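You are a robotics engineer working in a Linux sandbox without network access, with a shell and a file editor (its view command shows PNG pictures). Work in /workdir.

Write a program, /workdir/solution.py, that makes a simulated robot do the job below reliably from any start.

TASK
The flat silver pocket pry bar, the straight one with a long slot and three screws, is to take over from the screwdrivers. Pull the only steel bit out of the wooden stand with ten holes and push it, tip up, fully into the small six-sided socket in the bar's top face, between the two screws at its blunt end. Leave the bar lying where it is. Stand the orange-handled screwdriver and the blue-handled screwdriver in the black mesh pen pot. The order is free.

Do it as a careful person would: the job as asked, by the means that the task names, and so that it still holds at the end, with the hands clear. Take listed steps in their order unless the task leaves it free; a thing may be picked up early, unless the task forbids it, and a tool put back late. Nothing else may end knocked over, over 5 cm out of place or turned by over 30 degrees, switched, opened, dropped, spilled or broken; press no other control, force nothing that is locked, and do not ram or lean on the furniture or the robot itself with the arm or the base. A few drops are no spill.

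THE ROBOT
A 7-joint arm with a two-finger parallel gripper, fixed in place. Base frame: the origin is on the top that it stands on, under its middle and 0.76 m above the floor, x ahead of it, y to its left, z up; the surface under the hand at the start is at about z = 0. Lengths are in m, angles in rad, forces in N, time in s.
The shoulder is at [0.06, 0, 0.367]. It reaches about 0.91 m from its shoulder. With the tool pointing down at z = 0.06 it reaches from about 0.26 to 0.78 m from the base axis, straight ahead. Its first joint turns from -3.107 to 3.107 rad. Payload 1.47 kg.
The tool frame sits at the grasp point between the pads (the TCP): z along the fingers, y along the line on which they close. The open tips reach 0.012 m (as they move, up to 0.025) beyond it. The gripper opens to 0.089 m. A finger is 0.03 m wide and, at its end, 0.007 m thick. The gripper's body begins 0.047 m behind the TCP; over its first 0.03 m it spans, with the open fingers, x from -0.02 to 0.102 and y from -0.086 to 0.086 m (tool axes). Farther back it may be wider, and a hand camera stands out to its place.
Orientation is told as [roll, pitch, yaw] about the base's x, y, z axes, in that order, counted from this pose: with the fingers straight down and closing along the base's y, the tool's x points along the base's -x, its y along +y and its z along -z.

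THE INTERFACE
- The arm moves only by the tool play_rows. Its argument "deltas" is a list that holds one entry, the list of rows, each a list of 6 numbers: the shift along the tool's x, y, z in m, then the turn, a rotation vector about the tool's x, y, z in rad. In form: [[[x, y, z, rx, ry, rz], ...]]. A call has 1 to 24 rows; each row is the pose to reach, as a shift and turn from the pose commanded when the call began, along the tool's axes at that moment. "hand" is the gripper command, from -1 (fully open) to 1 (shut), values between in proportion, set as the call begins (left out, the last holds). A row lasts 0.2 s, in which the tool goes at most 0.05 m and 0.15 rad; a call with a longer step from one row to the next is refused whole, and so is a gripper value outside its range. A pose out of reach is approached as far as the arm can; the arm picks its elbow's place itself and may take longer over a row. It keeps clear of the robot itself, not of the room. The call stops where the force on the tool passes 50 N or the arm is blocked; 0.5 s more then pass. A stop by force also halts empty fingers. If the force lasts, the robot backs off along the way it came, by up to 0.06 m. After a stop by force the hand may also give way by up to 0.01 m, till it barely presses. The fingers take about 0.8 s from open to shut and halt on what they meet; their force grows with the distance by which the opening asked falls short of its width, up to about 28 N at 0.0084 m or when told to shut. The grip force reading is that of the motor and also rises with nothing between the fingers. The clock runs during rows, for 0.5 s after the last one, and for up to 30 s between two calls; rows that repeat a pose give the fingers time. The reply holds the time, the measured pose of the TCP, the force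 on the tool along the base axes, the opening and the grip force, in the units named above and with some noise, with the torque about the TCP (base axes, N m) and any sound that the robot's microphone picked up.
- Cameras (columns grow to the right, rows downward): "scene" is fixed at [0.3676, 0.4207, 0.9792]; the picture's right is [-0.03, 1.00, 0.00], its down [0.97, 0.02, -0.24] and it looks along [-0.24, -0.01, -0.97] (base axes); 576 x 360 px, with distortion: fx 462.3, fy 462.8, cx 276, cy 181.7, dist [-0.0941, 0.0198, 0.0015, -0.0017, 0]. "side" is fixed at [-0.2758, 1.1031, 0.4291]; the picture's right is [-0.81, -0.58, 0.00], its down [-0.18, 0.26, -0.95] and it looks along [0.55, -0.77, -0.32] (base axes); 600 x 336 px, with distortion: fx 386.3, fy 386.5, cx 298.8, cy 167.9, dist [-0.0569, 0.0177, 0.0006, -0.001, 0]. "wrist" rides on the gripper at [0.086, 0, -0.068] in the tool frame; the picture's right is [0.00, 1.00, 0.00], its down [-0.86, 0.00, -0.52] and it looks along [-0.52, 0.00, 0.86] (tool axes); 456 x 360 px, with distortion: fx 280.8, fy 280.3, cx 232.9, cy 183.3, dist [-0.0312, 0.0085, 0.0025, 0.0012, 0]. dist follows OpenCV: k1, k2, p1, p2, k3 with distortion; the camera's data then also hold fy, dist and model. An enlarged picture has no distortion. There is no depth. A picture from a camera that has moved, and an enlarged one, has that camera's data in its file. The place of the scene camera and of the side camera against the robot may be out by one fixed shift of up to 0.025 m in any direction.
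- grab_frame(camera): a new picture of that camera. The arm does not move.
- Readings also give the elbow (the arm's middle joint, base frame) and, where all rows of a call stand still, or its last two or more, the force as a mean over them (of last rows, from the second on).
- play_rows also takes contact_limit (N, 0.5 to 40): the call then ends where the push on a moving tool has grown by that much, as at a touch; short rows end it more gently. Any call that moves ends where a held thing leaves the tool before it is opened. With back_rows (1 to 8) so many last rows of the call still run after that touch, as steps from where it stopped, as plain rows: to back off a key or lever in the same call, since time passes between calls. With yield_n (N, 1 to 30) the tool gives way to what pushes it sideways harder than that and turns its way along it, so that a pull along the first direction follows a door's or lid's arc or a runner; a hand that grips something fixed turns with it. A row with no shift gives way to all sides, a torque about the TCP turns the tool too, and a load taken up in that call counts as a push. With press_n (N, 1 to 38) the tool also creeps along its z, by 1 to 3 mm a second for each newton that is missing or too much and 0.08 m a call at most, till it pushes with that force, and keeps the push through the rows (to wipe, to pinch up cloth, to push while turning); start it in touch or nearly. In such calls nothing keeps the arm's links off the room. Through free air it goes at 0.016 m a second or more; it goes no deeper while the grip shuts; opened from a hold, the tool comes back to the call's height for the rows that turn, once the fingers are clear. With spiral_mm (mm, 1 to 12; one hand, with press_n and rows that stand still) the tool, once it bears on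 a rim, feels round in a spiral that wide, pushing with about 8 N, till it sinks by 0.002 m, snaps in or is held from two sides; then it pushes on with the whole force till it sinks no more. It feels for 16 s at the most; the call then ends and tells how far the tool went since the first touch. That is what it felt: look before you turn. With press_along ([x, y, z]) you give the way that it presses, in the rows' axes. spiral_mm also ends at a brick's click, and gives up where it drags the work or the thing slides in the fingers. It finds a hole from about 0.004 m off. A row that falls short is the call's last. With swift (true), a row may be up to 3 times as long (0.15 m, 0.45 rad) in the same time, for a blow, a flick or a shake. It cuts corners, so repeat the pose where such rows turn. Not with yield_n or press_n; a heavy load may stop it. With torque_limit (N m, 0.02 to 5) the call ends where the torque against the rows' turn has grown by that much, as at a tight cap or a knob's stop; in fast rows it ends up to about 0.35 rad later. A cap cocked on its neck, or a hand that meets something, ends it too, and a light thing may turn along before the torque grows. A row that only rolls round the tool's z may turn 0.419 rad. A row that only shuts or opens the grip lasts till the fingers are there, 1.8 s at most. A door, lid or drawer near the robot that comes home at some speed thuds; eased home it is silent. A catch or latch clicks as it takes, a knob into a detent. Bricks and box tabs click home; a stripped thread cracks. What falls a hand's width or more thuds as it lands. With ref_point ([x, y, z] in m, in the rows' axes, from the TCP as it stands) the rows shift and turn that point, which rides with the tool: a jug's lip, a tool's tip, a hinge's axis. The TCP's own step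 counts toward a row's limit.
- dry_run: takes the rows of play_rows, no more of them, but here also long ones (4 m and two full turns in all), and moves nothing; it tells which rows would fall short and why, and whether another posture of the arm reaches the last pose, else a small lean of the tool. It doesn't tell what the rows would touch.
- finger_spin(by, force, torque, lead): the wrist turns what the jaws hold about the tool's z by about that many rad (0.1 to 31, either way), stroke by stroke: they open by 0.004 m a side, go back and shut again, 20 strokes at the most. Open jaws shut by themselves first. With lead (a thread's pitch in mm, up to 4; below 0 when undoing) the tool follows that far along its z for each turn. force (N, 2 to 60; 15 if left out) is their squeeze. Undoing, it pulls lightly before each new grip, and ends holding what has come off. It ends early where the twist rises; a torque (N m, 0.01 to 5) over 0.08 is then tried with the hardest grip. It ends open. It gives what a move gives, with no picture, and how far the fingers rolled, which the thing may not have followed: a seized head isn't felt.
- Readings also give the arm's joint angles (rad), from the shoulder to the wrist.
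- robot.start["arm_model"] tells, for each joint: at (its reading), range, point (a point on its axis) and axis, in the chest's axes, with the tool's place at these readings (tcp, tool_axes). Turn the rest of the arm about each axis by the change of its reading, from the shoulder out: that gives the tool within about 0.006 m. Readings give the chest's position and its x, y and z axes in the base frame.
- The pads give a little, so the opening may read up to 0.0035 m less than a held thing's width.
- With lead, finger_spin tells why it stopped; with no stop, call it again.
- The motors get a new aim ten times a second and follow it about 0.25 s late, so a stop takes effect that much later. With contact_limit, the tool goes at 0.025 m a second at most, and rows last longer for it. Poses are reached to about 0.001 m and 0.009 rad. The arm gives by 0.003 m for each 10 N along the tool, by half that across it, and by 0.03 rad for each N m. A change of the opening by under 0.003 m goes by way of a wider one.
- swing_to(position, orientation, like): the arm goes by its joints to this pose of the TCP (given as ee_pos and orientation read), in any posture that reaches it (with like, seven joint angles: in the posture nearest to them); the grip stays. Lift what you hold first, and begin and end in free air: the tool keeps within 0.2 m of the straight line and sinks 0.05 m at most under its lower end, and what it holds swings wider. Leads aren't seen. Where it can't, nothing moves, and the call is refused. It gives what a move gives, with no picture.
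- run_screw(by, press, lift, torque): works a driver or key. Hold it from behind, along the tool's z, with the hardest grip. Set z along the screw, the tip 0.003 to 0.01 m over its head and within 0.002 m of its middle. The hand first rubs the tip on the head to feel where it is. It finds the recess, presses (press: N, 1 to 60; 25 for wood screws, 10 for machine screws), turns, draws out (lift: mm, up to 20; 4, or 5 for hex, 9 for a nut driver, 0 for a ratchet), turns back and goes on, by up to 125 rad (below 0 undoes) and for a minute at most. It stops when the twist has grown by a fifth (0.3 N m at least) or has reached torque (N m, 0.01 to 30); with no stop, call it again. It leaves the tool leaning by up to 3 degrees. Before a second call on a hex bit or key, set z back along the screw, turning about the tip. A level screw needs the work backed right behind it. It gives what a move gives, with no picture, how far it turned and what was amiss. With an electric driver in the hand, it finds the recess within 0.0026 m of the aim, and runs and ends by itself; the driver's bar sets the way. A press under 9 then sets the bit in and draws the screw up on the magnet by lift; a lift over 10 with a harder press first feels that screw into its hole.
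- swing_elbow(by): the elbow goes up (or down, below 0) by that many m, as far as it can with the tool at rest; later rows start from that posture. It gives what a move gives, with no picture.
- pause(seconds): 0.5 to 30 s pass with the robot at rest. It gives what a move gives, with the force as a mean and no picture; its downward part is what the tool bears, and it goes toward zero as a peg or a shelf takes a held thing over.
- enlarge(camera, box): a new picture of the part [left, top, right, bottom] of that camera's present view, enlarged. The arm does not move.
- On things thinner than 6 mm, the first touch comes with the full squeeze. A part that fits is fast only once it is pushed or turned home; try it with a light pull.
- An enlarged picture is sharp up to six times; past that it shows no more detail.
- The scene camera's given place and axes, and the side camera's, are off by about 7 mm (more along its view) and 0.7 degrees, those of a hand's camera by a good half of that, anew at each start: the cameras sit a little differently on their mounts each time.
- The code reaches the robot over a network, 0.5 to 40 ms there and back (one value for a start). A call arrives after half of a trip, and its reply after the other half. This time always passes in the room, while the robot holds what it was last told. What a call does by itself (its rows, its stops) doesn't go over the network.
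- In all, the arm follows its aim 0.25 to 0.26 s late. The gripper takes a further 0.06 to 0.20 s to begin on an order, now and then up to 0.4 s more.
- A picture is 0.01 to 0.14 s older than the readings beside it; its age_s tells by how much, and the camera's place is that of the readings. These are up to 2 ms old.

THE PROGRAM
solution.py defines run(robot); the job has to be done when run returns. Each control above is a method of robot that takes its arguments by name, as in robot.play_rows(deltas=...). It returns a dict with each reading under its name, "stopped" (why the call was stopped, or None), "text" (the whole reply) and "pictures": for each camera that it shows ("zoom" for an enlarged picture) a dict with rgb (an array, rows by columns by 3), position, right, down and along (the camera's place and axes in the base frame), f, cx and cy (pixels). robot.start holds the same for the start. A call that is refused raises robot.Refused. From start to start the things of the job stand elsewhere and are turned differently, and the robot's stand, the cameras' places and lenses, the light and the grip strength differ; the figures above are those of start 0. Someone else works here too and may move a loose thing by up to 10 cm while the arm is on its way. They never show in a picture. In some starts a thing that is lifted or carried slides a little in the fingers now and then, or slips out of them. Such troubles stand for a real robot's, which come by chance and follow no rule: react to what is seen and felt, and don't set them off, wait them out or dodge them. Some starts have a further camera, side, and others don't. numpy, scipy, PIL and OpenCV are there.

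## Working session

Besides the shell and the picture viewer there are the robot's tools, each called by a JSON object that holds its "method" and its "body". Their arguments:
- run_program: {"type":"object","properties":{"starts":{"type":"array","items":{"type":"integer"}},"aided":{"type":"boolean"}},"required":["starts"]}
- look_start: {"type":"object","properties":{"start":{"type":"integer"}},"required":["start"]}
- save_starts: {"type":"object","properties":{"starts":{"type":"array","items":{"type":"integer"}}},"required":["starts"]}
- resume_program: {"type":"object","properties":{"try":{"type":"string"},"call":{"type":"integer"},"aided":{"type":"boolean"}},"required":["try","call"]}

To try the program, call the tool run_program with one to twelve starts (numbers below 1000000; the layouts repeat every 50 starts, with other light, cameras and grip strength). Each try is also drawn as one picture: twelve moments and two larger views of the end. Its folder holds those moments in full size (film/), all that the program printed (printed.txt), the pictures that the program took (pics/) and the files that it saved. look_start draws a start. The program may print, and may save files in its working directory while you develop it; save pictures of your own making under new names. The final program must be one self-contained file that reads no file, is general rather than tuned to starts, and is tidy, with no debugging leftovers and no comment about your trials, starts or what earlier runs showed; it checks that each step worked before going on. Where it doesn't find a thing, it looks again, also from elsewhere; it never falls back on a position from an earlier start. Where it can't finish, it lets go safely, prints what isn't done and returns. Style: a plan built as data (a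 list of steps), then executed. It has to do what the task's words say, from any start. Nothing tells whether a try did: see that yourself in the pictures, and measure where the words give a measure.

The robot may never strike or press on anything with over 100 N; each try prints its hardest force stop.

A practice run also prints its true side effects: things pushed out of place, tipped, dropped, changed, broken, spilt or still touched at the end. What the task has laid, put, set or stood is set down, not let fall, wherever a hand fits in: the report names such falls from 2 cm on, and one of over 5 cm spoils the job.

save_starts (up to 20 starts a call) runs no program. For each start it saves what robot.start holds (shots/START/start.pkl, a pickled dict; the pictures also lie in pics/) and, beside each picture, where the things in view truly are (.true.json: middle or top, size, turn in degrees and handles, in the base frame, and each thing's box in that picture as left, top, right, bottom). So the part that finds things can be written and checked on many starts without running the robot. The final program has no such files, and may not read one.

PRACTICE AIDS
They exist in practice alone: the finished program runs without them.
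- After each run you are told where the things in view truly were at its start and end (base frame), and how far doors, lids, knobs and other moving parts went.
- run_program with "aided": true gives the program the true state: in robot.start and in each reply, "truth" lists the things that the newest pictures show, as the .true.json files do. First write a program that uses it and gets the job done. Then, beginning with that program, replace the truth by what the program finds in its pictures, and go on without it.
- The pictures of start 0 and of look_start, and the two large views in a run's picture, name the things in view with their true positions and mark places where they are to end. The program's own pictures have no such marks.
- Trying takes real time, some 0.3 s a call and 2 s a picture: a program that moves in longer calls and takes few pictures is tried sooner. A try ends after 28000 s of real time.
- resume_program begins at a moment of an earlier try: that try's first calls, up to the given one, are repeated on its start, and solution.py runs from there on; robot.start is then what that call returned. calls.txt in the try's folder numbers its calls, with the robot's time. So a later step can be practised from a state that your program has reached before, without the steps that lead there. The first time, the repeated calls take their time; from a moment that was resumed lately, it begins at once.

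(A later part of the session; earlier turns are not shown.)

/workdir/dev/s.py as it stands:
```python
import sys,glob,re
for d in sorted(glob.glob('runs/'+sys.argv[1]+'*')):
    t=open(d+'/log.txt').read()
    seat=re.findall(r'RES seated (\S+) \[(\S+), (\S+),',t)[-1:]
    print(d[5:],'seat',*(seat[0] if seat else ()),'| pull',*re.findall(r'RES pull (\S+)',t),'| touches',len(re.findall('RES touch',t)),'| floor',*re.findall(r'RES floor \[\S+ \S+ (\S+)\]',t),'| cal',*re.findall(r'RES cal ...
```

{"method": "run_program", "body": {"starts": [116,117,118,119,120,121,122,123,124,125,126,127], "aided": false}}

```text
start 116: the program ran to its end; ended at 362 s after 255 calls; force stops 0; side effects: none; picture: runs/046_start116/film.png
truly, at the start (base frame, m): size fifteen star bit middle [0.035, 0.4, 0.023], turned 0.0 degrees; pry bar side socket top [0.17, 0.603, 0.003], turned -92.0 degrees; cross screwdriver middle [0.183, 0.702, 0.011], turned 159.0 degrees; pen pot middle [0.281, 0.329, 0.049], turned -103.0 degrees; flat screwdriver middle [0.379, 0.679, 0.011], turned 92.0 degrees; bit stand middle [0.048, 0.4, 0.01], turned -90.0 degrees; cross bit middle [0.167, 0.526, 0.006], turned -92.0 degrees; pocket pry bar middle [0.168, 0.55, 0.004], turned -92.0 degrees; pry bar cover plate middle [0.169, 0.562, 0.008], turned -92.0 degrees; flat bit middle [0.169, 0.561, 0.006], turned -92.0 degrees
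truly, at the end (base frame, m): size fifteen star bit middle [0.17, 0.602, 0.015], turned -24.0 degrees; pry bar side socket top [0.17, 0.602, 0.003], turned -92.0 degrees; cross screwdriver middle [0.284, 0.32, 0.077], turned 109.0 degrees; pen pot middle [0.281, 0.329, 0.049], turned -102.0 degrees; flat screwdriver middle [0.272, 0.337, 0.079], turned -67.0 degrees; wristwatch middle [0.438, 0.41, 0.005], turned -93.0 degrees; cross bit middle [0.167, 0.526, 0.006], turned -92.0 degrees; threadlocker cap middle [0.535, 0.22, 0.067], turned -80.0 degrees; torch middle [0.528, 0.42, 0.022], turned -86.0 degrees; bit stand middle [0.048, 0.401, 0.01], turned -90.0 degrees; pocket pry bar middle [0.168, 0.55, 0.004], turned -92.0 degrees; flat bit middle [0.169, 0.561, 0.006], turned -92.0 degrees; pry bar cover plate middle [0.169, 0.562, 0.008], turned -92.0 degrees; threadlocker stick middle [0.535, 0.22, 0.034], turned -80.0 degrees; magnetic bit handle middle [0.244, 0.065, 0.011], turned 1.0 degrees; bunch of keys middle [0.458, 0.59, 0.003], turned -60.0 degrees
truly, parts that move: calliper slide slides from 0 (shut) to 100 (open) mm: -0 at the start, -0 to -0 on the way, -0 at the end
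stand the orange screwdriver in the pot: the fingers did not get the orange
real 451s, 71 pictures

start 117: the program ran to its end; ended at 512 s after 344 calls; force stops 0; side effects: none; picture: runs/046_start117/film.png
truly, at the start (base frame, m): size fifteen star bit middle [-0.011, 0.4, 0.023], turned 0.0 degrees; pry bar side socket top [0.124, 0.603, 0.003], turned -92.0 degrees; cross screwdriver middle [0.108, 0.709, 0.011], turned 138.0 degrees; pen pot middle [0.273, 0.389, 0.049], turned -176.0 degrees; flat screwdriver middle [0.242, 0.585, 0.011], turned -164.0 degrees; bit stand middle [0.002, 0.4, 0.01], turned -90.0 degrees
truly, at the end (base frame, m): size fifteen star bit middle [0.124, 0.603, 0.015], turned -20.0 degrees; pry bar side socket top [0.124, 0.603, 0.003], turned -91.0 degrees; cross screwdriver middle [0.276, 0.381, 0.077], turned 120.0 degrees; pen pot middle [0.273, 0.39, 0.049], turned -176.0 degrees; flat screwdriver middle [0.274, 0.401, 0.079], turned -66.0 degrees; wristwatch middle [0.392, 0.41, 0.005], turned -93.0 degrees; torch middle [0.482, 0.42, 0.022], turned -86.0 degrees; cross bit middle [0.122, 0.527, 0.006], turned -91.0 degrees; threadlocker cap middle [0.535, 0.22, 0.067], turned -80.0 degrees; bunch of keys middle [0.412, 0.59, 0.003], turned -60.0 degrees; pocket pry bar middle [0.123, 0.551, 0.004], turned -91.0 degrees; pry bar cover plate middle [0.123, 0.563, 0.008], turned -91.0 degrees; flat bit middle [0.123, 0.562, 0.006], turned -91.0 degrees; threadlocker stick middle [0.535, 0.22, 0.034], turned -80.0 degrees; coin middle [0.497, 0.565, 0.001], turned -90.0 degrees; bit stand middle [0.002, 0.4, 0.01], turned -90.0 degrees
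seat the bit in the pry bar's socket: the upright bit slipped out of the fingers
stand the blue screwdriver in the pot: the fingers did not get the blue
real 631s, 108 pictures

start 118: the program ran to its end; ended at 393 s after 278 calls; force stops 0; side effects: none; picture: runs/046_start118/film.png
truly, at the start (base frame, m): size fifteen star bit middle [0.068, 0.45, 0.023], turned 0.0 degrees; pry bar side socket top [0.204, 0.653, 0.003], turned -92.0 degrees; cross screwdriver middle [0.185, 0.785, 0.011], turned 38.0 degrees; pen pot middle [0.193, 0.372, 0.049], turned -178.0 degrees; flat screwdriver middle [0.365, 0.669, 0.011], turned -120.0 degrees; bit stand middle [0.081, 0.45, 0.01], turned -90.0 degrees; cross bit middle [0.201, 0.576, 0.006], turned -92.0 degrees
truly, at the end (base frame, m): pry bar side socket top [0.204, 0.653, 0.003], turned -93.0 degrees; cross screwdriver middle [0.197, 0.364, 0.077], turned 122.0 degrees; pen pot middle [0.193, 0.372, 0.049], turned -178.0 degrees; flat screwdriver middle [0.187, 0.383, 0.078], turned -37.0 degrees; bit stand middle [0.081, 0.45, 0.01], turned -90.0 degrees; cross bit middle [0.2, 0.576, 0.006], turned -93.0 degrees; pocket pry bar middle [0.201, 0.6, 0.004], turned -93.0 degrees; pry bar cover plate middle [0.202, 0.612, 0.008], turned -93.0 degrees; magnetic bit handle middle [0.244, 0.115, 0.011], turned 1.0 degrees; wristwatch middle [0.471, 0.46, 0.005], turned -93.0 degrees; threadlocker cap middle [0.535, 0.27, 0.067], turned -80.0 degrees
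truly, parts that move: calliper slide slides from 0 (shut) to 100 (open) mm: -0 at the start, -0 to -0 on the way, -0 at the end
stand the blue screwdriver in the pot: the blue slipped out of the fingers
real 478s, 77 pictures

start 119: the program ran to its end; ended at 330 s after 225 calls; force stops 0; side effects: none; picture: runs/046_start119/film.png
truly, at the start (base frame, m): size fifteen star bit middle [0.013, 0.4, 0.023], turned 0.0 degrees; pry bar side socket top [0.149, 0.603, 0.003], turned -92.0 degrees; cross screwdriver middle [0.05, 0.65, 0.011], turned 0.0 degrees; pen pot middle [0.27, 0.376, 0.049], turned 52.0 degrees; flat screwdriver middle [0.217, 0.651, 0.011], turned -109.0 degrees; bit stand middle [0.026, 0.4, 0.01], turned -90.0 degrees; cross bit middle [0.146, 0.526, 0.006], turned -92.0 degrees; pry bar cover plate middle [0.148, 0.562, 0.008], turned -92.0 degrees; pocket pry bar middle [0.147, 0.55, 0.004], turned -92.0 degrees; flat bit middle [0.148, 0.561, 0.006], turned -92.0 degrees
truly, at the end (base frame, m): pry bar side socket top [0.149, 0.602, 0.003], turned -92.0 degrees; cross screwdriver middle [0.278, 0.369, 0.077], turned 116.0 degrees; pen pot middle [0.27, 0.376, 0.049], turned 52.0 degrees; flat screwdriver middle [0.259, 0.378, 0.079], turned -31.0 degrees; wristwatch middle [0.416, 0.41, 0.005], turned -93.0 degrees; pocket pry bar middle [0.147, 0.549, 0.004], turned -92.0 degrees; pry bar cover plate middle [0.148, 0.561, 0.008], turned -92.0 degrees; torch middle [0.506, 0.42, 0.022], turned -86.0 degrees; bit stand middle [0.025, 0.4, 0.01], turned -90.0 degrees; bunch of keys middle [0.436, 0.59, 0.003], turned -60.0 degrees; threadlocker cap middle [0.535, 0.22, 0.067], turned -80.0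 degrees; threadlocker stick middle [0.535, 0.22, 0.034], turned -80.0 degrees; coin middle [0.521, 0.565, 0.001], turned -90.0 degrees; magnetic bit handle middle [0.244, 0.065, 0.011], turned 1.0 degrees
truly, parts that move: calliper slide slides from 0 (shut) to 100 (open) mm: -0 at the start, -0 to -0 on the way, -0 at the end
real 415s, 64 pictures

start 120: the program ran to its end; ended at 315 s after 217 calls; force stops 0; side effects: none; picture: runs/046_start120/film.png
truly, at the start (base frame, m): pry bar side socket top [0.536, 0.387, 0.003], turned -137.0 degrees; cross screwdriver middle [0.655, 0.435, 0.011], turned 6.0 degrees; pen pot middle [0.441, 0.11, 0.049], turned 58.0 degrees; flat screwdriver middle [0.487, 0.04, 0.011], turned 43.0 degrees; threadlocker cap middle [0.569, -0.187, 0.067], turned -125.0 degrees; threadlocker stick middle [0.569, -0.187, 0.034], turned -125.0 degrees; wristwatch middle [0.588, 0.062, 0.005], turned -138.0 degrees; torch middle [0.659, 0.006, 0.022], turned -131.0 degrees; magnetic bit handle middle [0.254, -0.091, 0.011], turned -44.0 degrees; tin lid middle [0.297, -0.297, 0.057], turned -135.0 degrees; lever-lid tin middle [0.297, -0.297, 0.029], turned -135.0 degrees
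truly, at the end (base frame, m): pry bar side socket top [0.537, 0.388, 0.003], turned -132.0 degrees; cross screwdriver middle [0.441, 0.12, 0.077], turned -66.0 degrees; pen pot middle [0.441, 0.11, 0.049], turned 58.0 degrees; flat screwdriver middle [0.437, 0.1, 0.078], turned 84.0 degrees; wristwatch middle [0.588, 0.062, 0.005], turned -138.0 degrees; cross bit middle [0.486, 0.331, 0.006], turned -132.0 degrees; torch middle [0.659, 0.006, 0.022], turned -131.0 degrees; pocket pry bar middle [0.501, 0.348, 0.004], turned -132.0 degrees; flat bit middle [0.509, 0.357, 0.006], turned -132.0 degrees; pry bar cover plate middle [0.509, 0.357, 0.008], turned -132.0 degrees; bit stand middle [0.306, 0.332, 0.01], turned -135.0 degrees; threadlocker cap middle [0.569, -0.187, 0.067], turned -125.0 degrees; bunch of keys middle [0.73, 0.176, 0.003], turned -105.0 degrees; magnetic bit handle middle [0.254, -0.091, 0.011], turned -44.0 degrees; threadlocker stick middle [0.569, -0.187, 0.034], turned -125.0 degrees; coin middle [0.772, 0.098, 0.001], turned -135.0 degrees
truly, parts that move: calliper slide slides from 0 (shut) to 100 (open) mm: -0 at the start, -0 to -0 on the way, -0 at the end
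real 410s, 62 pictures

start 121: the program ran to its end; ended at 471 s after 316 calls; force stops 0; side effects: none; picture: runs/046_start121/film.png
truly, at the start (base frame, m): pry bar side socket top [0.136, 0.603, 0.003], turned -92.0 degrees; cross screwdriver middle [0.256, 0.675, 0.011], turned -43.0 degrees; pen pot middle [0.286, 0.274, 0.049], turned 90.0 degrees; flat screwdriver middle [0.244, 0.448, 0.011], turned -136.0 degrees; tip-end screw middle [0.132, 0.501, 0.007], turned -92.0 degrees; cross bit middle [0.133, 0.526, 0.006], turned -92.0 degrees; pry bar cover plate middle [0.135, 0.562, 0.008], turned -92.0 degrees; flat bit middle [0.135, 0.561, 0.006], turned -92.0 degrees; pocket pry bar middle [0.134, 0.55, 0.004], turned -92.0 degrees; notch screw middle [0.136, 0.586, 0.007], turned -92.0 degrees; socket-end screw middle [0.136, 0.611, 0.007], turned -92.0 degrees; bit stand middle [0.014, 0.4, 0.01], turned -90.0 degrees; wristwatch middle [0.404, 0.41, 0.005], turned -93.0 degrees; bunch of keys middle [0.424, 0.59, 0.003], turned -60.0 degrees
truly, at the end (base frame, m): pry bar side socket top [0.136, 0.603, 0.003], turned -92.0 degrees; cross screwdriver middle [0.295, 0.268, 0.077], turned 126.0 degrees; pen pot middle [0.286, 0.273, 0.049], turned 90.0 degrees; flat screwdriver middle [0.275, 0.275, 0.079], turned -25.0 degrees; wristwatch middle [0.404, 0.41, 0.005], turned -93.0 degrees; threadlocker cap middle [0.535, 0.22, 0.067], turned -80.0 degrees; torch middle [0.494, 0.42, 0.022], turned -86.0 degrees; threadlocker stick middle [0.535, 0.22, 0.034], turned -80.0 degrees; magnetic bit handle middle [0.244, 0.065, 0.011], turned 1.0 degrees; tip-end screw middle [0.132, 0.502, 0.007], turned -92.0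 degrees; cross bit middle [0.133, 0.527, 0.006], turned -92.0 degrees; bit stand middle [0.014, 0.4, 0.01], turned -90.0 degrees; pocket pry bar middle [0.134, 0.55, 0.004], turned -92.0 degrees; flat bit middle [0.134, 0.561, 0.006], turned -92.0 degrees; pry bar cover plate middle [0.134, 0.562, 0.008], turned -92.0 degrees; tin lid middle [0.42, -0.05, 0.057], turned -90.0 degrees
stand the orange screwdriver in the pot: a swing was stopped: the held thing left the tool; the commanded pose is now the measured one
stand the orange screwdriver in the pot: the orange slipped out of the fingers
real 550s, 92 pictures

start 122: the program ran to its end; ended at 351 s after 233 calls; force stops 0; side effects: none; picture: runs/046_start122/film.png
truly, at the start (base frame, m): pry bar side socket top [0.127, 0.553, 0.003], turned -92.0 degrees; cross screwdriver middle [0.216, 0.659, 0.011], turned 151.0 degrees; pen pot middle [0.186, 0.27, 0.049], turned 13.0 degrees; flat screwdriver middle [0.254, 0.326, 0.011], turned -109.0 degrees; threadlocker cap middle [0.535, 0.17, 0.067], turned -80.0 degrees; threadlocker stick middle [0.535, 0.17, 0.034], turned -80.0 degrees; magnetic bit handle middle [0.244, 0.015, 0.011], turned 1.0 degrees; wristwatch middle [0.394, 0.36, 0.005], turned -93.0 degrees; tin lid middle [0.42, -0.1, 0.057], turned -90.0 degrees; torch middle [0.484, 0.37, 0.022], turned -86.0 degrees; lever-lid tin middle [0.42, -0.1, 0.029], turned -90.0 degrees; screw test block middle [0.23, -0.1, 0.01], turned -84.0 degrees
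truly, at the end (base frame, m): pry bar side socket top [0.127, 0.552, 0.003], turned -92.0 degrees; cross screwdriver middle [0.176, 0.267, 0.077], turned 29.0 degrees; pen pot middle [0.186, 0.269, 0.049], turned 13.0 degrees; flat screwdriver middle [0.195, 0.262, 0.079], turned 163.0 degrees; tip-end screw middle [0.123, 0.451, 0.007], turned -92.0 degrees; bit stand middle [0.004, 0.35, 0.01], turned -90.0 degrees; cross bit middle [0.124, 0.476, 0.006], turned -92.0 degrees; wristwatch middle [0.394, 0.36, 0.005], turned -93.0 degrees; pocket pry bar middle [0.125, 0.5, 0.004], turned -92.0 degrees; flat bit middle [0.125, 0.511, 0.006], turned -92.0 degrees; pry bar cover plate middle [0.125, 0.512, 0.008], turned -92.0 degrees; magnetic bit handle middle [0.244, 0.015, 0.011], turned 1.0 degrees; torch middle [0.484, 0.37, 0.022], turned -86.0 degrees; threadlocker cap middle [0.535, 0.17, 0.067], turned -80.0 degrees; threadlocker stick middle [0.535, 0.17, 0.034], turned -80.0 degrees; bunch of keys middle [0.414, 0.54, 0.003], turned -60.0 degrees
real 429s, 65 pictures

start 123: the program ran to its end; ended at 450 s after 318 calls; force stops 0; side effects: none; picture: runs/046_start123/film.png
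truly, at the start (base frame, m): size fifteen star bit middle [0.125, 0.45, 0.023], turned 0.0 degrees; pry bar side socket top [0.26, 0.653, 0.003], turned -92.0 degrees; cross screwdriver middle [0.36, 0.714, 0.011], turned -46.0 degrees; pen pot middle [0.416, 0.383, 0.049], turned 71.0 degrees; flat screwdriver middle [0.332, 0.542, 0.011], turned 106.0 degrees; magnetic bit handle middle [0.244, 0.115, 0.011], turned 1.0 degrees; threadlocker cap middle [0.535, 0.27, 0.067], turned -80.0 degrees; bit stand middle [0.138, 0.45, 0.01], turned -90.0 degrees; left cross screw middle [0.226, 0.036, 0.018], turned -84.0 degrees; right cross screw middle [0.229, 0.012, 0.018], turned -84.0 degrees; threadlocker stick middle [0.535, 0.27, 0.034], turned -80.0 degrees; tin lid middle [0.42, 0.0, 0.057], turned -90.0 degrees; screw test block middle [0.23, 0.0, 0.01], turned -84.0 degrees; left slotted screw middle [0.231, -0.012, 0.017], turned -84.0 degrees; right slotted screw middle [0.234, -0.036, 0.017], turned -84.0 degrees
truly, at the end (base frame, m): size fifteen star bit middle [0.259, 0.654, 0.015], turned -14.0 degrees; pry bar side socket top [0.259, 0.654, 0.003], turned -84.0 degrees; cross screwdriver middle [0.406, 0.386, 0.077], turned -32.0 degrees; pen pot middle [0.416, 0.383, 0.049], turned 71.0 degrees; flat screwdriver middle [0.427, 0.39, 0.079], turned 171.0 degrees; threadlocker cap middle [0.535, 0.27, 0.067], turned -80.0 degrees; threadlocker stick middle [0.535, 0.27, 0.034], turned -80.0 degrees; wristwatch middle [0.528, 0.46, 0.005], turned -93.0 degrees; torch middle [0.618, 0.47, 0.022], turned -86.0 degrees; cross bit middle [0.267, 0.577, 0.006], turned -84.0 degrees; pocket pry bar middle [0.265, 0.601, 0.004], turned -84.0 degrees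; bunch of keys middle [0.548, 0.64, 0.003], turned -60.0 degrees; pry bar cover plate middle [0.263, 0.613, 0.008], turned -84.0 degrees; bit stand middle [0.138, 0.449, 0.01], turned -90.0 degrees; coin middle [0.633, 0.615, 0.001], turned -90.0 degrees; magnetic bit handle middle [0.244, 0.115, 0.011], turned 1.0 degrees
seat the bit in the pry bar's socket: the bit has shifted in the fingers
real 501s, 79 pictures

start 124: the program ran to its end; ended at 315 s after 222 calls; force stops 0; side effects: none; picture: runs/046_start124/film.png
truly, at the start (base frame, m): size fifteen star bit middle [0.43, 0.55, 0.023], turned 180.0 degrees; pry bar side socket top [0.294, 0.347, 0.003], turned 88.0 degrees; cross screwdriver middle [0.345, 0.181, 0.011], turned 15.0 degrees; pen pot middle [0.288, 0.624, 0.049], turned 88.0 degrees; flat screwdriver middle [0.131, 0.624, 0.011], turned 66.0 degrees; pry bar cover plate middle [0.295, 0.388, 0.008], turned 88.0 degrees; cross bit middle [0.297, 0.424, 0.006], turned 88.0 degrees; flat bit middle [0.295, 0.389, 0.006], turned 88.0 degrees; pocket pry bar middle [0.296, 0.4, 0.004], turned 88.0 degrees; socket-end screw middle [0.294, 0.339, 0.007], turned 88.0 degrees; bit stand middle [0.417, 0.55, 0.01], turned 90.0 degrees
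truly, at the end (base frame, m): size fifteen star bit middle [0.295, 0.348, 0.015], turned 159.0 degrees; pry bar side socket top [0.295, 0.348, 0.003], turned 89.0 degrees; cross screwdriver middle [0.278, 0.626, 0.077], turned -28.0 degrees; pen pot middle [0.288, 0.624, 0.049], turned 87.0 degrees; flat screwdriver middle [0.299, 0.627, 0.079], turned 179.0 degrees; bit stand middle [0.417, 0.549, 0.01], turned 90.0 degrees; tip-end screw middle [0.297, 0.449, 0.007], turned 89.0 degrees; cross bit middle [0.296, 0.424, 0.006], turned 89.0 degrees; pocket pry bar middle [0.296, 0.4, 0.004], turned 89.0 degrees; magnetic bit handle middle [0.206, 0.885, 0.011], turned -179.0 degrees; flat bit middle [0.296, 0.389, 0.006], turned 89.0 degrees; pry bar cover plate middle [0.296, 0.388, 0.008], turned 89.0 degrees; wristwatch middle [0.027, 0.54, 0.005], turned 87.0 degrees; threadlocker cap middle [-0.085, 0.73, 0.067], turned 100.0 degrees; torch middle [-0.063, 0.53, 0.022], turned 94.0 degrees
truly, parts that move: calliper slide slides from 0 (shut) to 100 (open) mm: -0 at the start, -0 to -0 on the way, -0 at the end; kitchen scale tare button slides from 0 (shut) to 2 (open) mm: -0 at the start, -0 to -0 on the way, -0 at the end
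real 416s, 64 pictures

start 125: the program ran to its end; ended at 675 s after 443 calls; force stops 0; side effects: none; picture: runs/046_start125/film.png
truly, at the start (base frame, m): size fifteen star bit middle [0.0, 0.4, 0.023], turned 0.0 degrees; pry bar side socket top [0.135, 0.603, 0.003], turned -92.0 degrees; cross screwdriver middle [0.231, 0.716, 0.011], turned -46.0 degrees; pen pot middle [0.239, 0.319, 0.049], turned -76.0 degrees; flat screwdriver middle [0.258, 0.475, 0.011], turned 85.0 degrees; bit stand middle [0.013, 0.4, 0.01], turned -90.0 degrees; cross bit middle [0.132, 0.526, 0.006], turned -92.0 degrees; pry bar cover plate middle [0.134, 0.562, 0.008], turned -92.0 degrees; pocket pry bar middle [0.133, 0.55, 0.004], turned -92.0 degrees; flat bit middle [0.134, 0.561, 0.006], turned -92.0 degrees
truly, at the end (base frame, m): pry bar side socket top [0.136, 0.604, 0.003], turned -96.0 degrees; cross screwdriver middle [0.246, 0.311, 0.077], turned 118.0 degrees; pen pot middle [0.239, 0.319, 0.049], turned -75.0 degrees; flat screwdriver middle [0.227, 0.32, 0.079], turned -35.0 degrees; wristwatch middle [0.403, 0.41, 0.005], turned -93.0 degrees; tip-end screw middle [0.126, 0.503, 0.007], turned -96.0 degrees; cross bit middle [0.129, 0.528, 0.006], turned -96.0 degrees; torch middle [0.493, 0.42, 0.022], turned -86.0 degrees; bit stand middle [0.013, 0.401, 0.01], turned -90.0 degrees; threadlocker cap middle [0.535, 0.22, 0.067], turned -80.0 degrees; pocket pry bar middle [0.131, 0.551, 0.004], turned -96.0 degrees; flat bit middle [0.132, 0.562, 0.006], turned -96.0 degrees; pry bar cover plate middle [0.132, 0.563, 0.008], turned -96.0 degrees; magnetic bit handle middle [0.244, 0.065, 0.011], turned 1.0 degrees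; threadlocker stick middle [0.535, 0.22, 0.034], turned -80.0 degrees; bunch of keys middle [0.423, 0.59, 0.003], turned -60.0 degrees
truly, parts that move: calliper slide slides from 0 (shut) to 100 (open) mm: -0 at the start, -0 to -0 on the way, -0 at the end
seat the bit in the pry bar's socket: the upright bit slipped out of the fingers
seat the bit in the pry bar's socket: the lying bit slipped out of the fingers
real 726s, 121 pictures

start 126: the program ran to its end; ended at 731 s after 493 calls; force stops 0; side effects: none; picture: runs/046_start126/film.png
truly, at the start (base frame, m): pry bar side socket top [0.218, 0.553, 0.003], turned -92.0 degrees; cross screwdriver middle [0.091, 0.745, 0.011], turned 174.0 degrees; pen pot middle [0.182, 0.309, 0.049], turned -176.0 degrees; flat screwdriver middle [0.297, 0.616, 0.011], turned 97.0 degrees; threadlocker cap middle [0.535, 0.17, 0.067], turned -80.0 degrees; wristwatch middle [0.485, 0.36, 0.005], turned -93.0 degrees; threadlocker stick middle [0.535, 0.17, 0.034], turned -80.0 degrees; torch middle [0.575, 0.37, 0.022], turned -86.0 degrees
truly, at the end (base frame, m): size fifteen star bit middle [0.218, 0.553, 0.015], turned -19.0 degrees; pry bar side socket top [0.218, 0.553, 0.003], turned -92.0 degrees; cross screwdriver middle [0.185, 0.3, 0.077], turned 121.0 degrees; pen pot middle [0.182, 0.309, 0.049], turned -176.0 degrees; flat screwdriver middle [0.168, 0.31, 0.081], turned -34.0 degrees; bit stand middle [0.095, 0.35, 0.01], turned -90.0 degrees; tip-end screw middle [0.215, 0.452, 0.007], turned -92.0 degrees; cross bit middle [0.216, 0.477, 0.006], turned -92.0 degrees; pocket pry bar middle [0.217, 0.501, 0.004], turned -92.0 degrees; flat bit middle [0.217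, 0.512, 0.006], turned -92.0 degrees; pry bar cover plate middle [0.217, 0.513, 0.008], turned -92.0 degrees; notch screw middle [0.219, 0.537, 0.007], turned -92.0 degrees; wristwatch middle [0.485, 0.36, 0.005], turned -93.0 degrees; magnetic bit handle middle [0.244, 0.015, 0.011], turned 1.0 degrees; threadlocker cap middle [0.535, 0.17, 0.067], turned -80.0 degrees; threadlocker stick middle [0.535, 0.17, 0.034], turned -80.0 degrees
truly, parts that move: calliper slide slides from 0 (shut) to 100 (open) mm: -0 at the start, -0 to -0 on the way, -0 at the end; kitchen scale tare button slides from 0 (shut) to 2 (open) mm: -0 at the start, -0 to -0 on the way, -0 at the end
seat the bit in the pry bar's socket: a swing was stopped: the held thing left the tool; the commanded pose is now the measured one
seat the bit in the pry bar's socket: the upright bit slipped out of the fingers
seat the bit in the pry bar's socket: the bit has shifted in the fingers
real 755s, 135 pictures

start 127: the program ran to its end; ended at 360 s after 250 calls; force stops 0; side effects: none; picture: runs/046_start127/film.png
truly, at the start (base frame, m): size fifteen star bit middle [0.203, 0.35, 0.023], turned 0.0 degrees; pry bar side socket top [0.339, 0.553, 0.003], turned -92.0 degrees; cross screwdriver middle [0.195, 0.625, 0.011], turned -176.0 degrees; pen pot middle [0.4, 0.212, 0.049], turned 102.0 degrees; flat screwdriver middle [0.491, 0.633, 0.011], turned -14.0 degrees; bit stand middle [0.216, 0.35, 0.01], turned -90.0 degrees
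truly, at the end (base frame, m): size fifteen star bit middle [0.339, 0.554, 0.015], turned -22.0 degrees; pry bar side socket top [0.339, 0.554, 0.003], turned -93.0 degrees; cross screwdriver middle [0.393, 0.219, 0.077], turned -24.0 degrees; pen pot middle [0.4, 0.212, 0.049], turned 102.0 degrees; flat screwdriver middle [0.404, 0.201, 0.079], turned 118.0 degrees; threadlocker cap middle [0.535, 0.17, 0.067], turned -80.0 degrees; threadlocker stick middle [0.535, 0.17, 0.034], turned -80.0 degrees; tin lid middle [0.42, -0.1, 0.057], turned -90.0 degrees; bit stand middle [0.216, 0.35, 0.01], turned -90.0 degrees; wristwatch middle [0.606, 0.36, 0.005], turned -93.0 degrees; magnetic bit handle middle [0.244, 0.015, 0.011], turned 1.0 degrees; lever-lid tin middle [0.42, -0.1, 0.029], turned -90.0 degrees; cross bit middle [0.336, 0.477, 0.006], turned -93.0 degrees; torch middle [0.696, 0.37, 0.022], turned -86.0 degrees; pocket pry bar middle [0.337, 0.501, 0.004], turned -93.0 degrees; tumbler middle [0.59, -0.1, 0.046], turned -90.0 degrees
truly, parts that move: calliper slide slides from 0 (shut) to 100 (open) mm: -0 at the start, -0 to -0 on the way, -0 at the end
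real 435s, 66 pictures
```

```bash
cd /workdir && python dev/s.py 046; for s in 120 123; do grep -E 'RES (touch|glide|pull)|SNAG' runs/046_start$s/log.txt | cut -c1-100; done
```

```text
046_start116 seat 0.75 -0.2 -0.1 | pull 1.21 | touches 1 | floor 2.6 1.0 | cal 4 37 0.4 | pot 0.67/0.59 0.54/0.76  
046_start117 seat 0.78 -0.1 -0.0 | pull 1.21 | touches 1 | floor -1.4 3.5 | cal 4 37 0.4 | pot 0.6/0.74 0.55/0.63  
046_start118 seat 0.72 -0.2 -0.1 | pull 1.16 | touches 1 | floor -1.6 0.6 | cal 4 36 0.5 | pot 0.63/0.5 0.68/0.68  
046_start119 seat 0.71 -0.2 0.1 | pull 1.23 | touches 1 | floor -1.0 -1.5 | cal 4 37 0.4 | pot 0.4/0.59 0.64/0.73  
046_start120 seat 0.69 -0.1 0.0 | pull 1.51 | touches 1 | floor 0.6 0.1 | cal 4 37 0.3 | pot 0.74/0.57 0.64/0.58  
046_start121 seat 0.68 -0.1 0.0 | pull 1.09 | touches 1 | floor 0.1 0.5 | cal 4 37 0.5 | pot 0.59/0.75 0.61/0.62  REFUSED
046_start122 seat 0.75 -0.1 -0.0 | pull 0.98 | touches 1 | floor -0.7 -0.7 | cal 4 39 0.4 | pot 0.63/0.63 0.76/0.42  
046_start123 seat 0.78 -0.1 0.0 | pull 0.63 | touches 1 | floor -0.4 -0.1 | cal 4 37 0.6 | pot 0.72/0.48 0.65/0.52  REFUSED
046_start124 seat 0.63 -0.2 0.0 | pull 0.95 | touches 1 | floor -1.5 -0.7 | cal 4 38 0.4 | pot 0.65/0.63 0.73/0.61  
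046_start125 seat 0.70 -0.1 -0.0 | pull 1.23 | touches 1 | floor 1.6 0.3 | cal 4 39 0.4 | pot 0.5/0.66 0.5/0.7  REFUSED
046_start126 seat 0.77 -0.0 0.0 | pull 1.67 | touches 1 | floor -0.5 0.2 | cal 4 38 0.4 | pot 0.59/0.68 0.74/0.54  
046_start127 seat 0.79 -0.0 0.0 | pull 1.18 | touches 1 | floor -0.8 0.6 | cal 4 37 0.6 | pot 0.59/0.58 0.44/0.67  
 182s #24 RES touch [-3.2, 1.0, 0.7] cos 1.0
 186s #24 RES glide [0.7, 0.8, -0.7] [-0.  0.  0.] 1
 188s #24 RES glide [1.4, 0.6, -1.4] [ 0.07 -0.07 -0.  ] 2
 190s #24 RES glide [2.2, 0.7, -2.4] [ 0.07 -0.07 -0.  ] 2
 193s #24 RES glide [2.5, 0.6, -6.3] [ 0.07 -0.07 -0.  ] 2
 195s #24 RES glide [4.9, 0.6, -6.2] [-0.  0.  0.] 12
 198s #24 RES glide [0.9, -0.2, -6.2] [-0.  0.  0.] 1
 205s #24 RES pull 1.51 [-0.8, -0.4, 2.0]
 168s #25 SNAG the bit has shifted in the fingers
 252s #35 RES touch [-3.3, 0.2, 0.7] cos 0.5
 255s #35 RES glide [1.0, 0.1, -0.7] [-0. -0.  0.] 1
 258s #35 RES glide [1.8, 0.6, -2.4] [ 0.05  0.08 -0.  ] 2
 260s #35 RES glide [1.9, 0.8, -3.5] [ 0.05  0.08 -0.  ] 2
 262s #35 RES glide [2.0, 0.1, -6.6] [ 0.05  0.08 -0.  ] 2
 264s #35 RES glide [2.5, -1.3, -6.6] [-0. -0.  0.] 12
 267s #35 RES glide [-0.4, -0.7, -6.9] [-0. -0.  0.] 1
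 272s #35 RES pull 0.63 [1.0, -0.6, 3.7]
```

```bash
cd /workdir && for s in 120 123 125 116 117; do echo == $s; grep -E 'held bit|S (BLUNT_END|MOUTH|STAR)|SNAG|RES (touch|pull)' runs/046_start$s/log.txt | cut -c1-110 | tail -n +2 | head -24 | grep -v 'S MOUTH'; done | cut -c7- | head -90
```

```text
#22 S STAR wrist 22 r=0.003 p=0.00012 | 0.63 [295.8, 339.7, 35.0] 14.7
#23 S STAR wrist 23 r=0.007 p=0.0001 | 0.43 [297.4, 339.3, 35.0] -101.8
#23 held bit 0.43 0.02 [0.8, 0.4, 9.4] [0.8, 0.4, 34.4] phase -3.4
#24 S STAR wrist 24 r=0.007 p=0.0001 | 0.59 [534.1, 387.8, 52.1] -43.6
#24 held bit 0.59 0.44 [1.6, 0.4, 9.4] [1.8, 0.8, 34.4] phase -3.8
#24 S BLUNT_END wrist 24 r=0.007 p=0.00025 | 0.65 [535.3, 387.7, 9.5] 42.7
#24 RES touch [-3.2, 1.0, 0.7] cos 1.0
#24 RES pull 1.51 [-0.8, -0.4, 2.0]
#27 S BLUNT_END wrist 27 r=0.007 p=0.00025 | 0.65 [536.2, 387.7, 9.5] 48.0
#27 S STAR wrist 27 r=0.005 p=0.00012 | 0.81 [536.4, 387.5, 27.8] 18.1
#54 S BLUNT_END wrist 54 r=0.007 p=0.00025 | 0.62 [535.7, 387.3, 9.5] 48.0
#54 S STAR wrist 54 r=0.005 p=0.00012 | 0.69 [535.4, 387.6, 27.8] 17.6

#23 S STAR wrist 23 r=0.003 p=0.00012 | 0.70 [124.7, 450.4, 35.0] 0.1
#24 S STAR wrist 24 r=0.007 p=0.0001 | 0.68 [124.6, 449.4, 35.0] -179.1
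#24 held bit 0.68 0.02 [0.1, 0.3, 10.1] [0.1, 0.3, 35.1] phase -1.0
#25 S STAR wrist 25 r=0.007 p=0.0001 | 0.20 [262.8, 657.3, 52.7] -120.9
#25 held bit 0.20 0.61 [4.3, 0.9, 10.1] [4.4, -0.5, 35.1] phase -1.3
#25 SNAG the bit has shifted in the fingers
#28 S BLUNT_END wrist 28 r=0.007 p=0.00025 | 0.57 [259.7, 653.0, 9.5] 87.5
#28 S STAR wrist 28 r=0.005 p=0.00012 | 0.23 [261.0, 654.9, 27.8] 18.9
#31 S STAR wrist 31 r=0.0015 p=0.00012 | 0.76 [359.7, 630.2, 25.0] 0.3
#31 S STAR wrist 31 r=0.0015 p=0.00012 | 0.29 [358.8, 617.7, 25.0] 53.5
#31 S STAR wrist 31 r=0.0015 p=0.00012 | 0.20 [353.2, 622.2, 25.0] 12.9
#32 S STAR wrist 32 r=0.0015 p=0.00012 | 0.71 [359.3, 630.1, 25.0] 0.6
#32 S STAR wrist 32 r=0.0015 p=0.00012 | 0.16 [364.2, 630.0, 25.0] 16.9
#32 S STAR wrist 32 r=0.0015 p=0.00012 | 0.21 [361.6, 628.8, 25.0] 21.8
#33 S STAR wrist 33 r=0.003 p=0.00012 | 0.72 [359.3, 629.9, 25.0] 0.2
#34 S STAR wrist 34 r=0.007 p=0.0001 | 0.68 [358.9, 629.8, 25.0] 179.6
#34 held bit 0.68 0.02 [-0.8, -0.2, 10.2] [-0.8, -0.2, 35.2] phase 0.5
#35 S STAR wrist 35 r=0.007 p=0.0001 | 0.49 [261.2, 654.4, 52.7] -121.0
#35 held bit 0.49 0.71 [-0.3, -0.0, 10.2] [-0.1, -0.1, 35.2] phase -0.8
#35 S BLUNT_END wrist 35 r=0.007 p=0.00025 | 0.47 [260.3, 653.2, 9.5] 88.1
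#35 RES touch [-3.3, 0.2, 0.7] cos 0.5
#35 RES pull 0.63 [1.0, -0.6, 3.7]

#22 S STAR wrist 22 r=0.003 p=0.00012 | 0.64 [0.3, 400.3, 35.0] -0.0
#23 S STAR wrist 23 r=0.007 p=0.0001 | 0.61 [0.2, 400.8, 35.0] -178.9
#23 held bit 0.61 0.02 [0.1, -0.1, 9.3] [0.1, -0.1, 34.3] phase -1.0
#23 SNAG the upright bit slipped out of the fingers
#26 S BLUNT_END wrist 26 r=0.007 p=0.00025 | 0.64 [136.0, 602.8, 9.5] 88.0
#26 S STAR wrist 26 r=0.005 p=0.00012 | 0.26 [135.5, 602.3, 27.8] 43.2
#32 S STAR wrist 32 r=0.0015 p=0.00012 | 0.15 [26.4, 450.6, 35.0] -0.1
#33 S STAR wrist 33 r=0.0015 p=0.00012 | 0.20 [25.1, 425.0, 35.0] 60.5
#35 S STAR wrist 35 r=0.0015 p=0.00012 | 0.24 [-34.9, 404.6, 25.0] 54.6
#35 S STAR wrist 35 r=0.0015 p=0.00012 | 0.14 [-54.6, 419.3, 25.0] 27.5
#35 S STAR wrist 35 r=0.0015 p=0.00012 | 0.19 [-38.6, 392.8, 25.0] 9.8
#36 S STAR wrist 36 r=0.0015 p=0.00012 | 0.17 [-101.1, 380.1, 25.0] 20.4
#36 S STAR wrist 36 r=0.0015 p=0.00012 | 0.15 [-127.3, 378.2, 25.0] 29.4
#36 S STAR wrist 36 r=0.0015 p=0.00012 | 0.16 [-102.5, 365.2, 25.0] 27.6
#37 S STAR wrist 37 r=0.0015 p=0.00012 | 0.23 [-100.2, 299.6, 25.0] 28.5
#37 S STAR wrist 37 r=0.0015 p=0.00012 | 0.15 [-104.6, 309.8, 25.0] 0.8
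#37 S STAR wrist 37 r=0.0015 p=0.00012 | 0.15 [-101.0, 296.1, 25.0] 4.6
#38 S STAR wrist 38 r=0.0015 p=0.00012 | 0.22 [-27.5, 405.6, 25.0] 45.5
#38 S STAR wrist 38 r=0.0015 p=0.00012 | 0.25 [-30.4, 396.1, 25.0] 9.4
#38 S STAR wrist 38 r=0.0015 p=0.00012 | 0.25 [-50.4, 402.3, 25.0] 52.5
#39 S STAR wrist 39 r=0.0015 p=0.00012 | 0.24 [-45.1, 400.2, 25.0] 18.0
#39 S STAR wrist 39 r=0.0015 p=0.00012 | 0.21 [-37.9, 406.3, 25.0] 3.7
#39 S STAR wrist 39 r=0.0015 p=0.00012 | 0.14 [-42.0, 415.0, 25.0] 22.3

#24 S STAR wrist 24 r=0.003 p=0.00012 | 0.63 [34.0, 400.3, 35.0] -0.2
#25 S STAR wrist 25 r=0.007 p=0.0001 | 0.62 [33.7, 401.9, 35.0] 179.6
#25 held bit 0.62 0.02 [-0.1, -0.3, 9.5] [-0.1, -0.3, 34.5] phase 0.4
#26 S STAR wrist 26 r=0.007 p=0.0001 | 0.51 [169.5, 603.8, 53.7] 176.7
#26 held bit 0.51 0.84 [0.4, -0.5, 9.5] [0.4, -0.4, 34.5] phase 0.8
#26 S BLUNT_END wrist 26 r=0.007 p=0.00025 | 0.54 [169.3, 603.0, 9.5] 87.7
#26 RES touch [-1.1, -0.2, 0.4] cos 1.0
#26 RES pull 1.21 [-0.3, -0.3, 2.7]
#29 S BLUNT_END wrist 29 r=0.007 p=0.00025 | 0.54 [170.1, 602.7, 9.5] 87.6
#29 S STAR wrist 29 r=0.005 p=0.00012 | 0.78 [169.7, 602.8, 27.8] -2.8
#34 SNAG the fingers did not get the orange
#63 S BLUNT_END wrist 63 r=0.007 p=0.00025 | 0.53 [169.9, 602.7, 9.5] 87.7
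#63 S STAR wrist 63 r=0.005 p=0.00012 | 0.75 [169.5, 602.8, 27.8] -2.7

#22 S STAR wrist 22 r=0.003 p=0.00012 | 0.60 [-10.2, 400.3, 35.0] 0.2
#23 S STAR wrist 23 r=0.007 p=0.0001 | 0.49 [-9.3, 400.7, 35.0] -59.7
#23 held bit 0.49 0.02 [0.5, 0.5, 9.4] [0.5, 0.5, 34.4] phase -0.4
#23 SNAG the upright bit slipped out of the fingers
#26 S BLUNT_END wrist 26 r=0.007 p=0.00025 | 0.56 [124.4, 603.1, 9.5] 88.0
#26 S STAR wrist 26 r=0.005 p=0.00012 | 0.24 [120.7, 602.3, 27.8] 42.2
#32 S STAR wrist 32 r=0.0015 p=0.00012 | 0.12 [-8.5, 351.7, 35.0] 0.2
#33 S STAR wrist 33 r=0.0015 p=0.00012 | 0.19 [-8.7, 402.4, 35.0] 7.7
#35 S STAR wrist 35 r=0.0015 p=0.00012 | 0.20 [0.5, 263.8, 25.0] 18.1
#35 S STAR wrist 35 r=0.0015 p=0.00012 | 0.13 [2.7, 255.7, 25.0] 14.8
#35 S STAR wrist 35 r=0.0015 p=0.00012 | 0.15 [-0.6, 268.0, 25.0] 15.6
#36 S STAR wrist 36 r=0.0015 p=0.00012 | 0.18 [-92.5, 373.2, 25.0] -0.0
#36 S STAR wrist 36 r=0.0015 p=0.00012 | 0.18 [-101.8, 361.8, 25.0] 34.5
#36 S STAR wrist 36 r=0.0015 p=0.00012 | 0.20 [-102.4, 373.8, 25.0] 32.9
#37 S STAR wrist 37 r=0.0015 p=0.00012 | 0.20 [-101.2, 441.7, 25.0] 44.7
```

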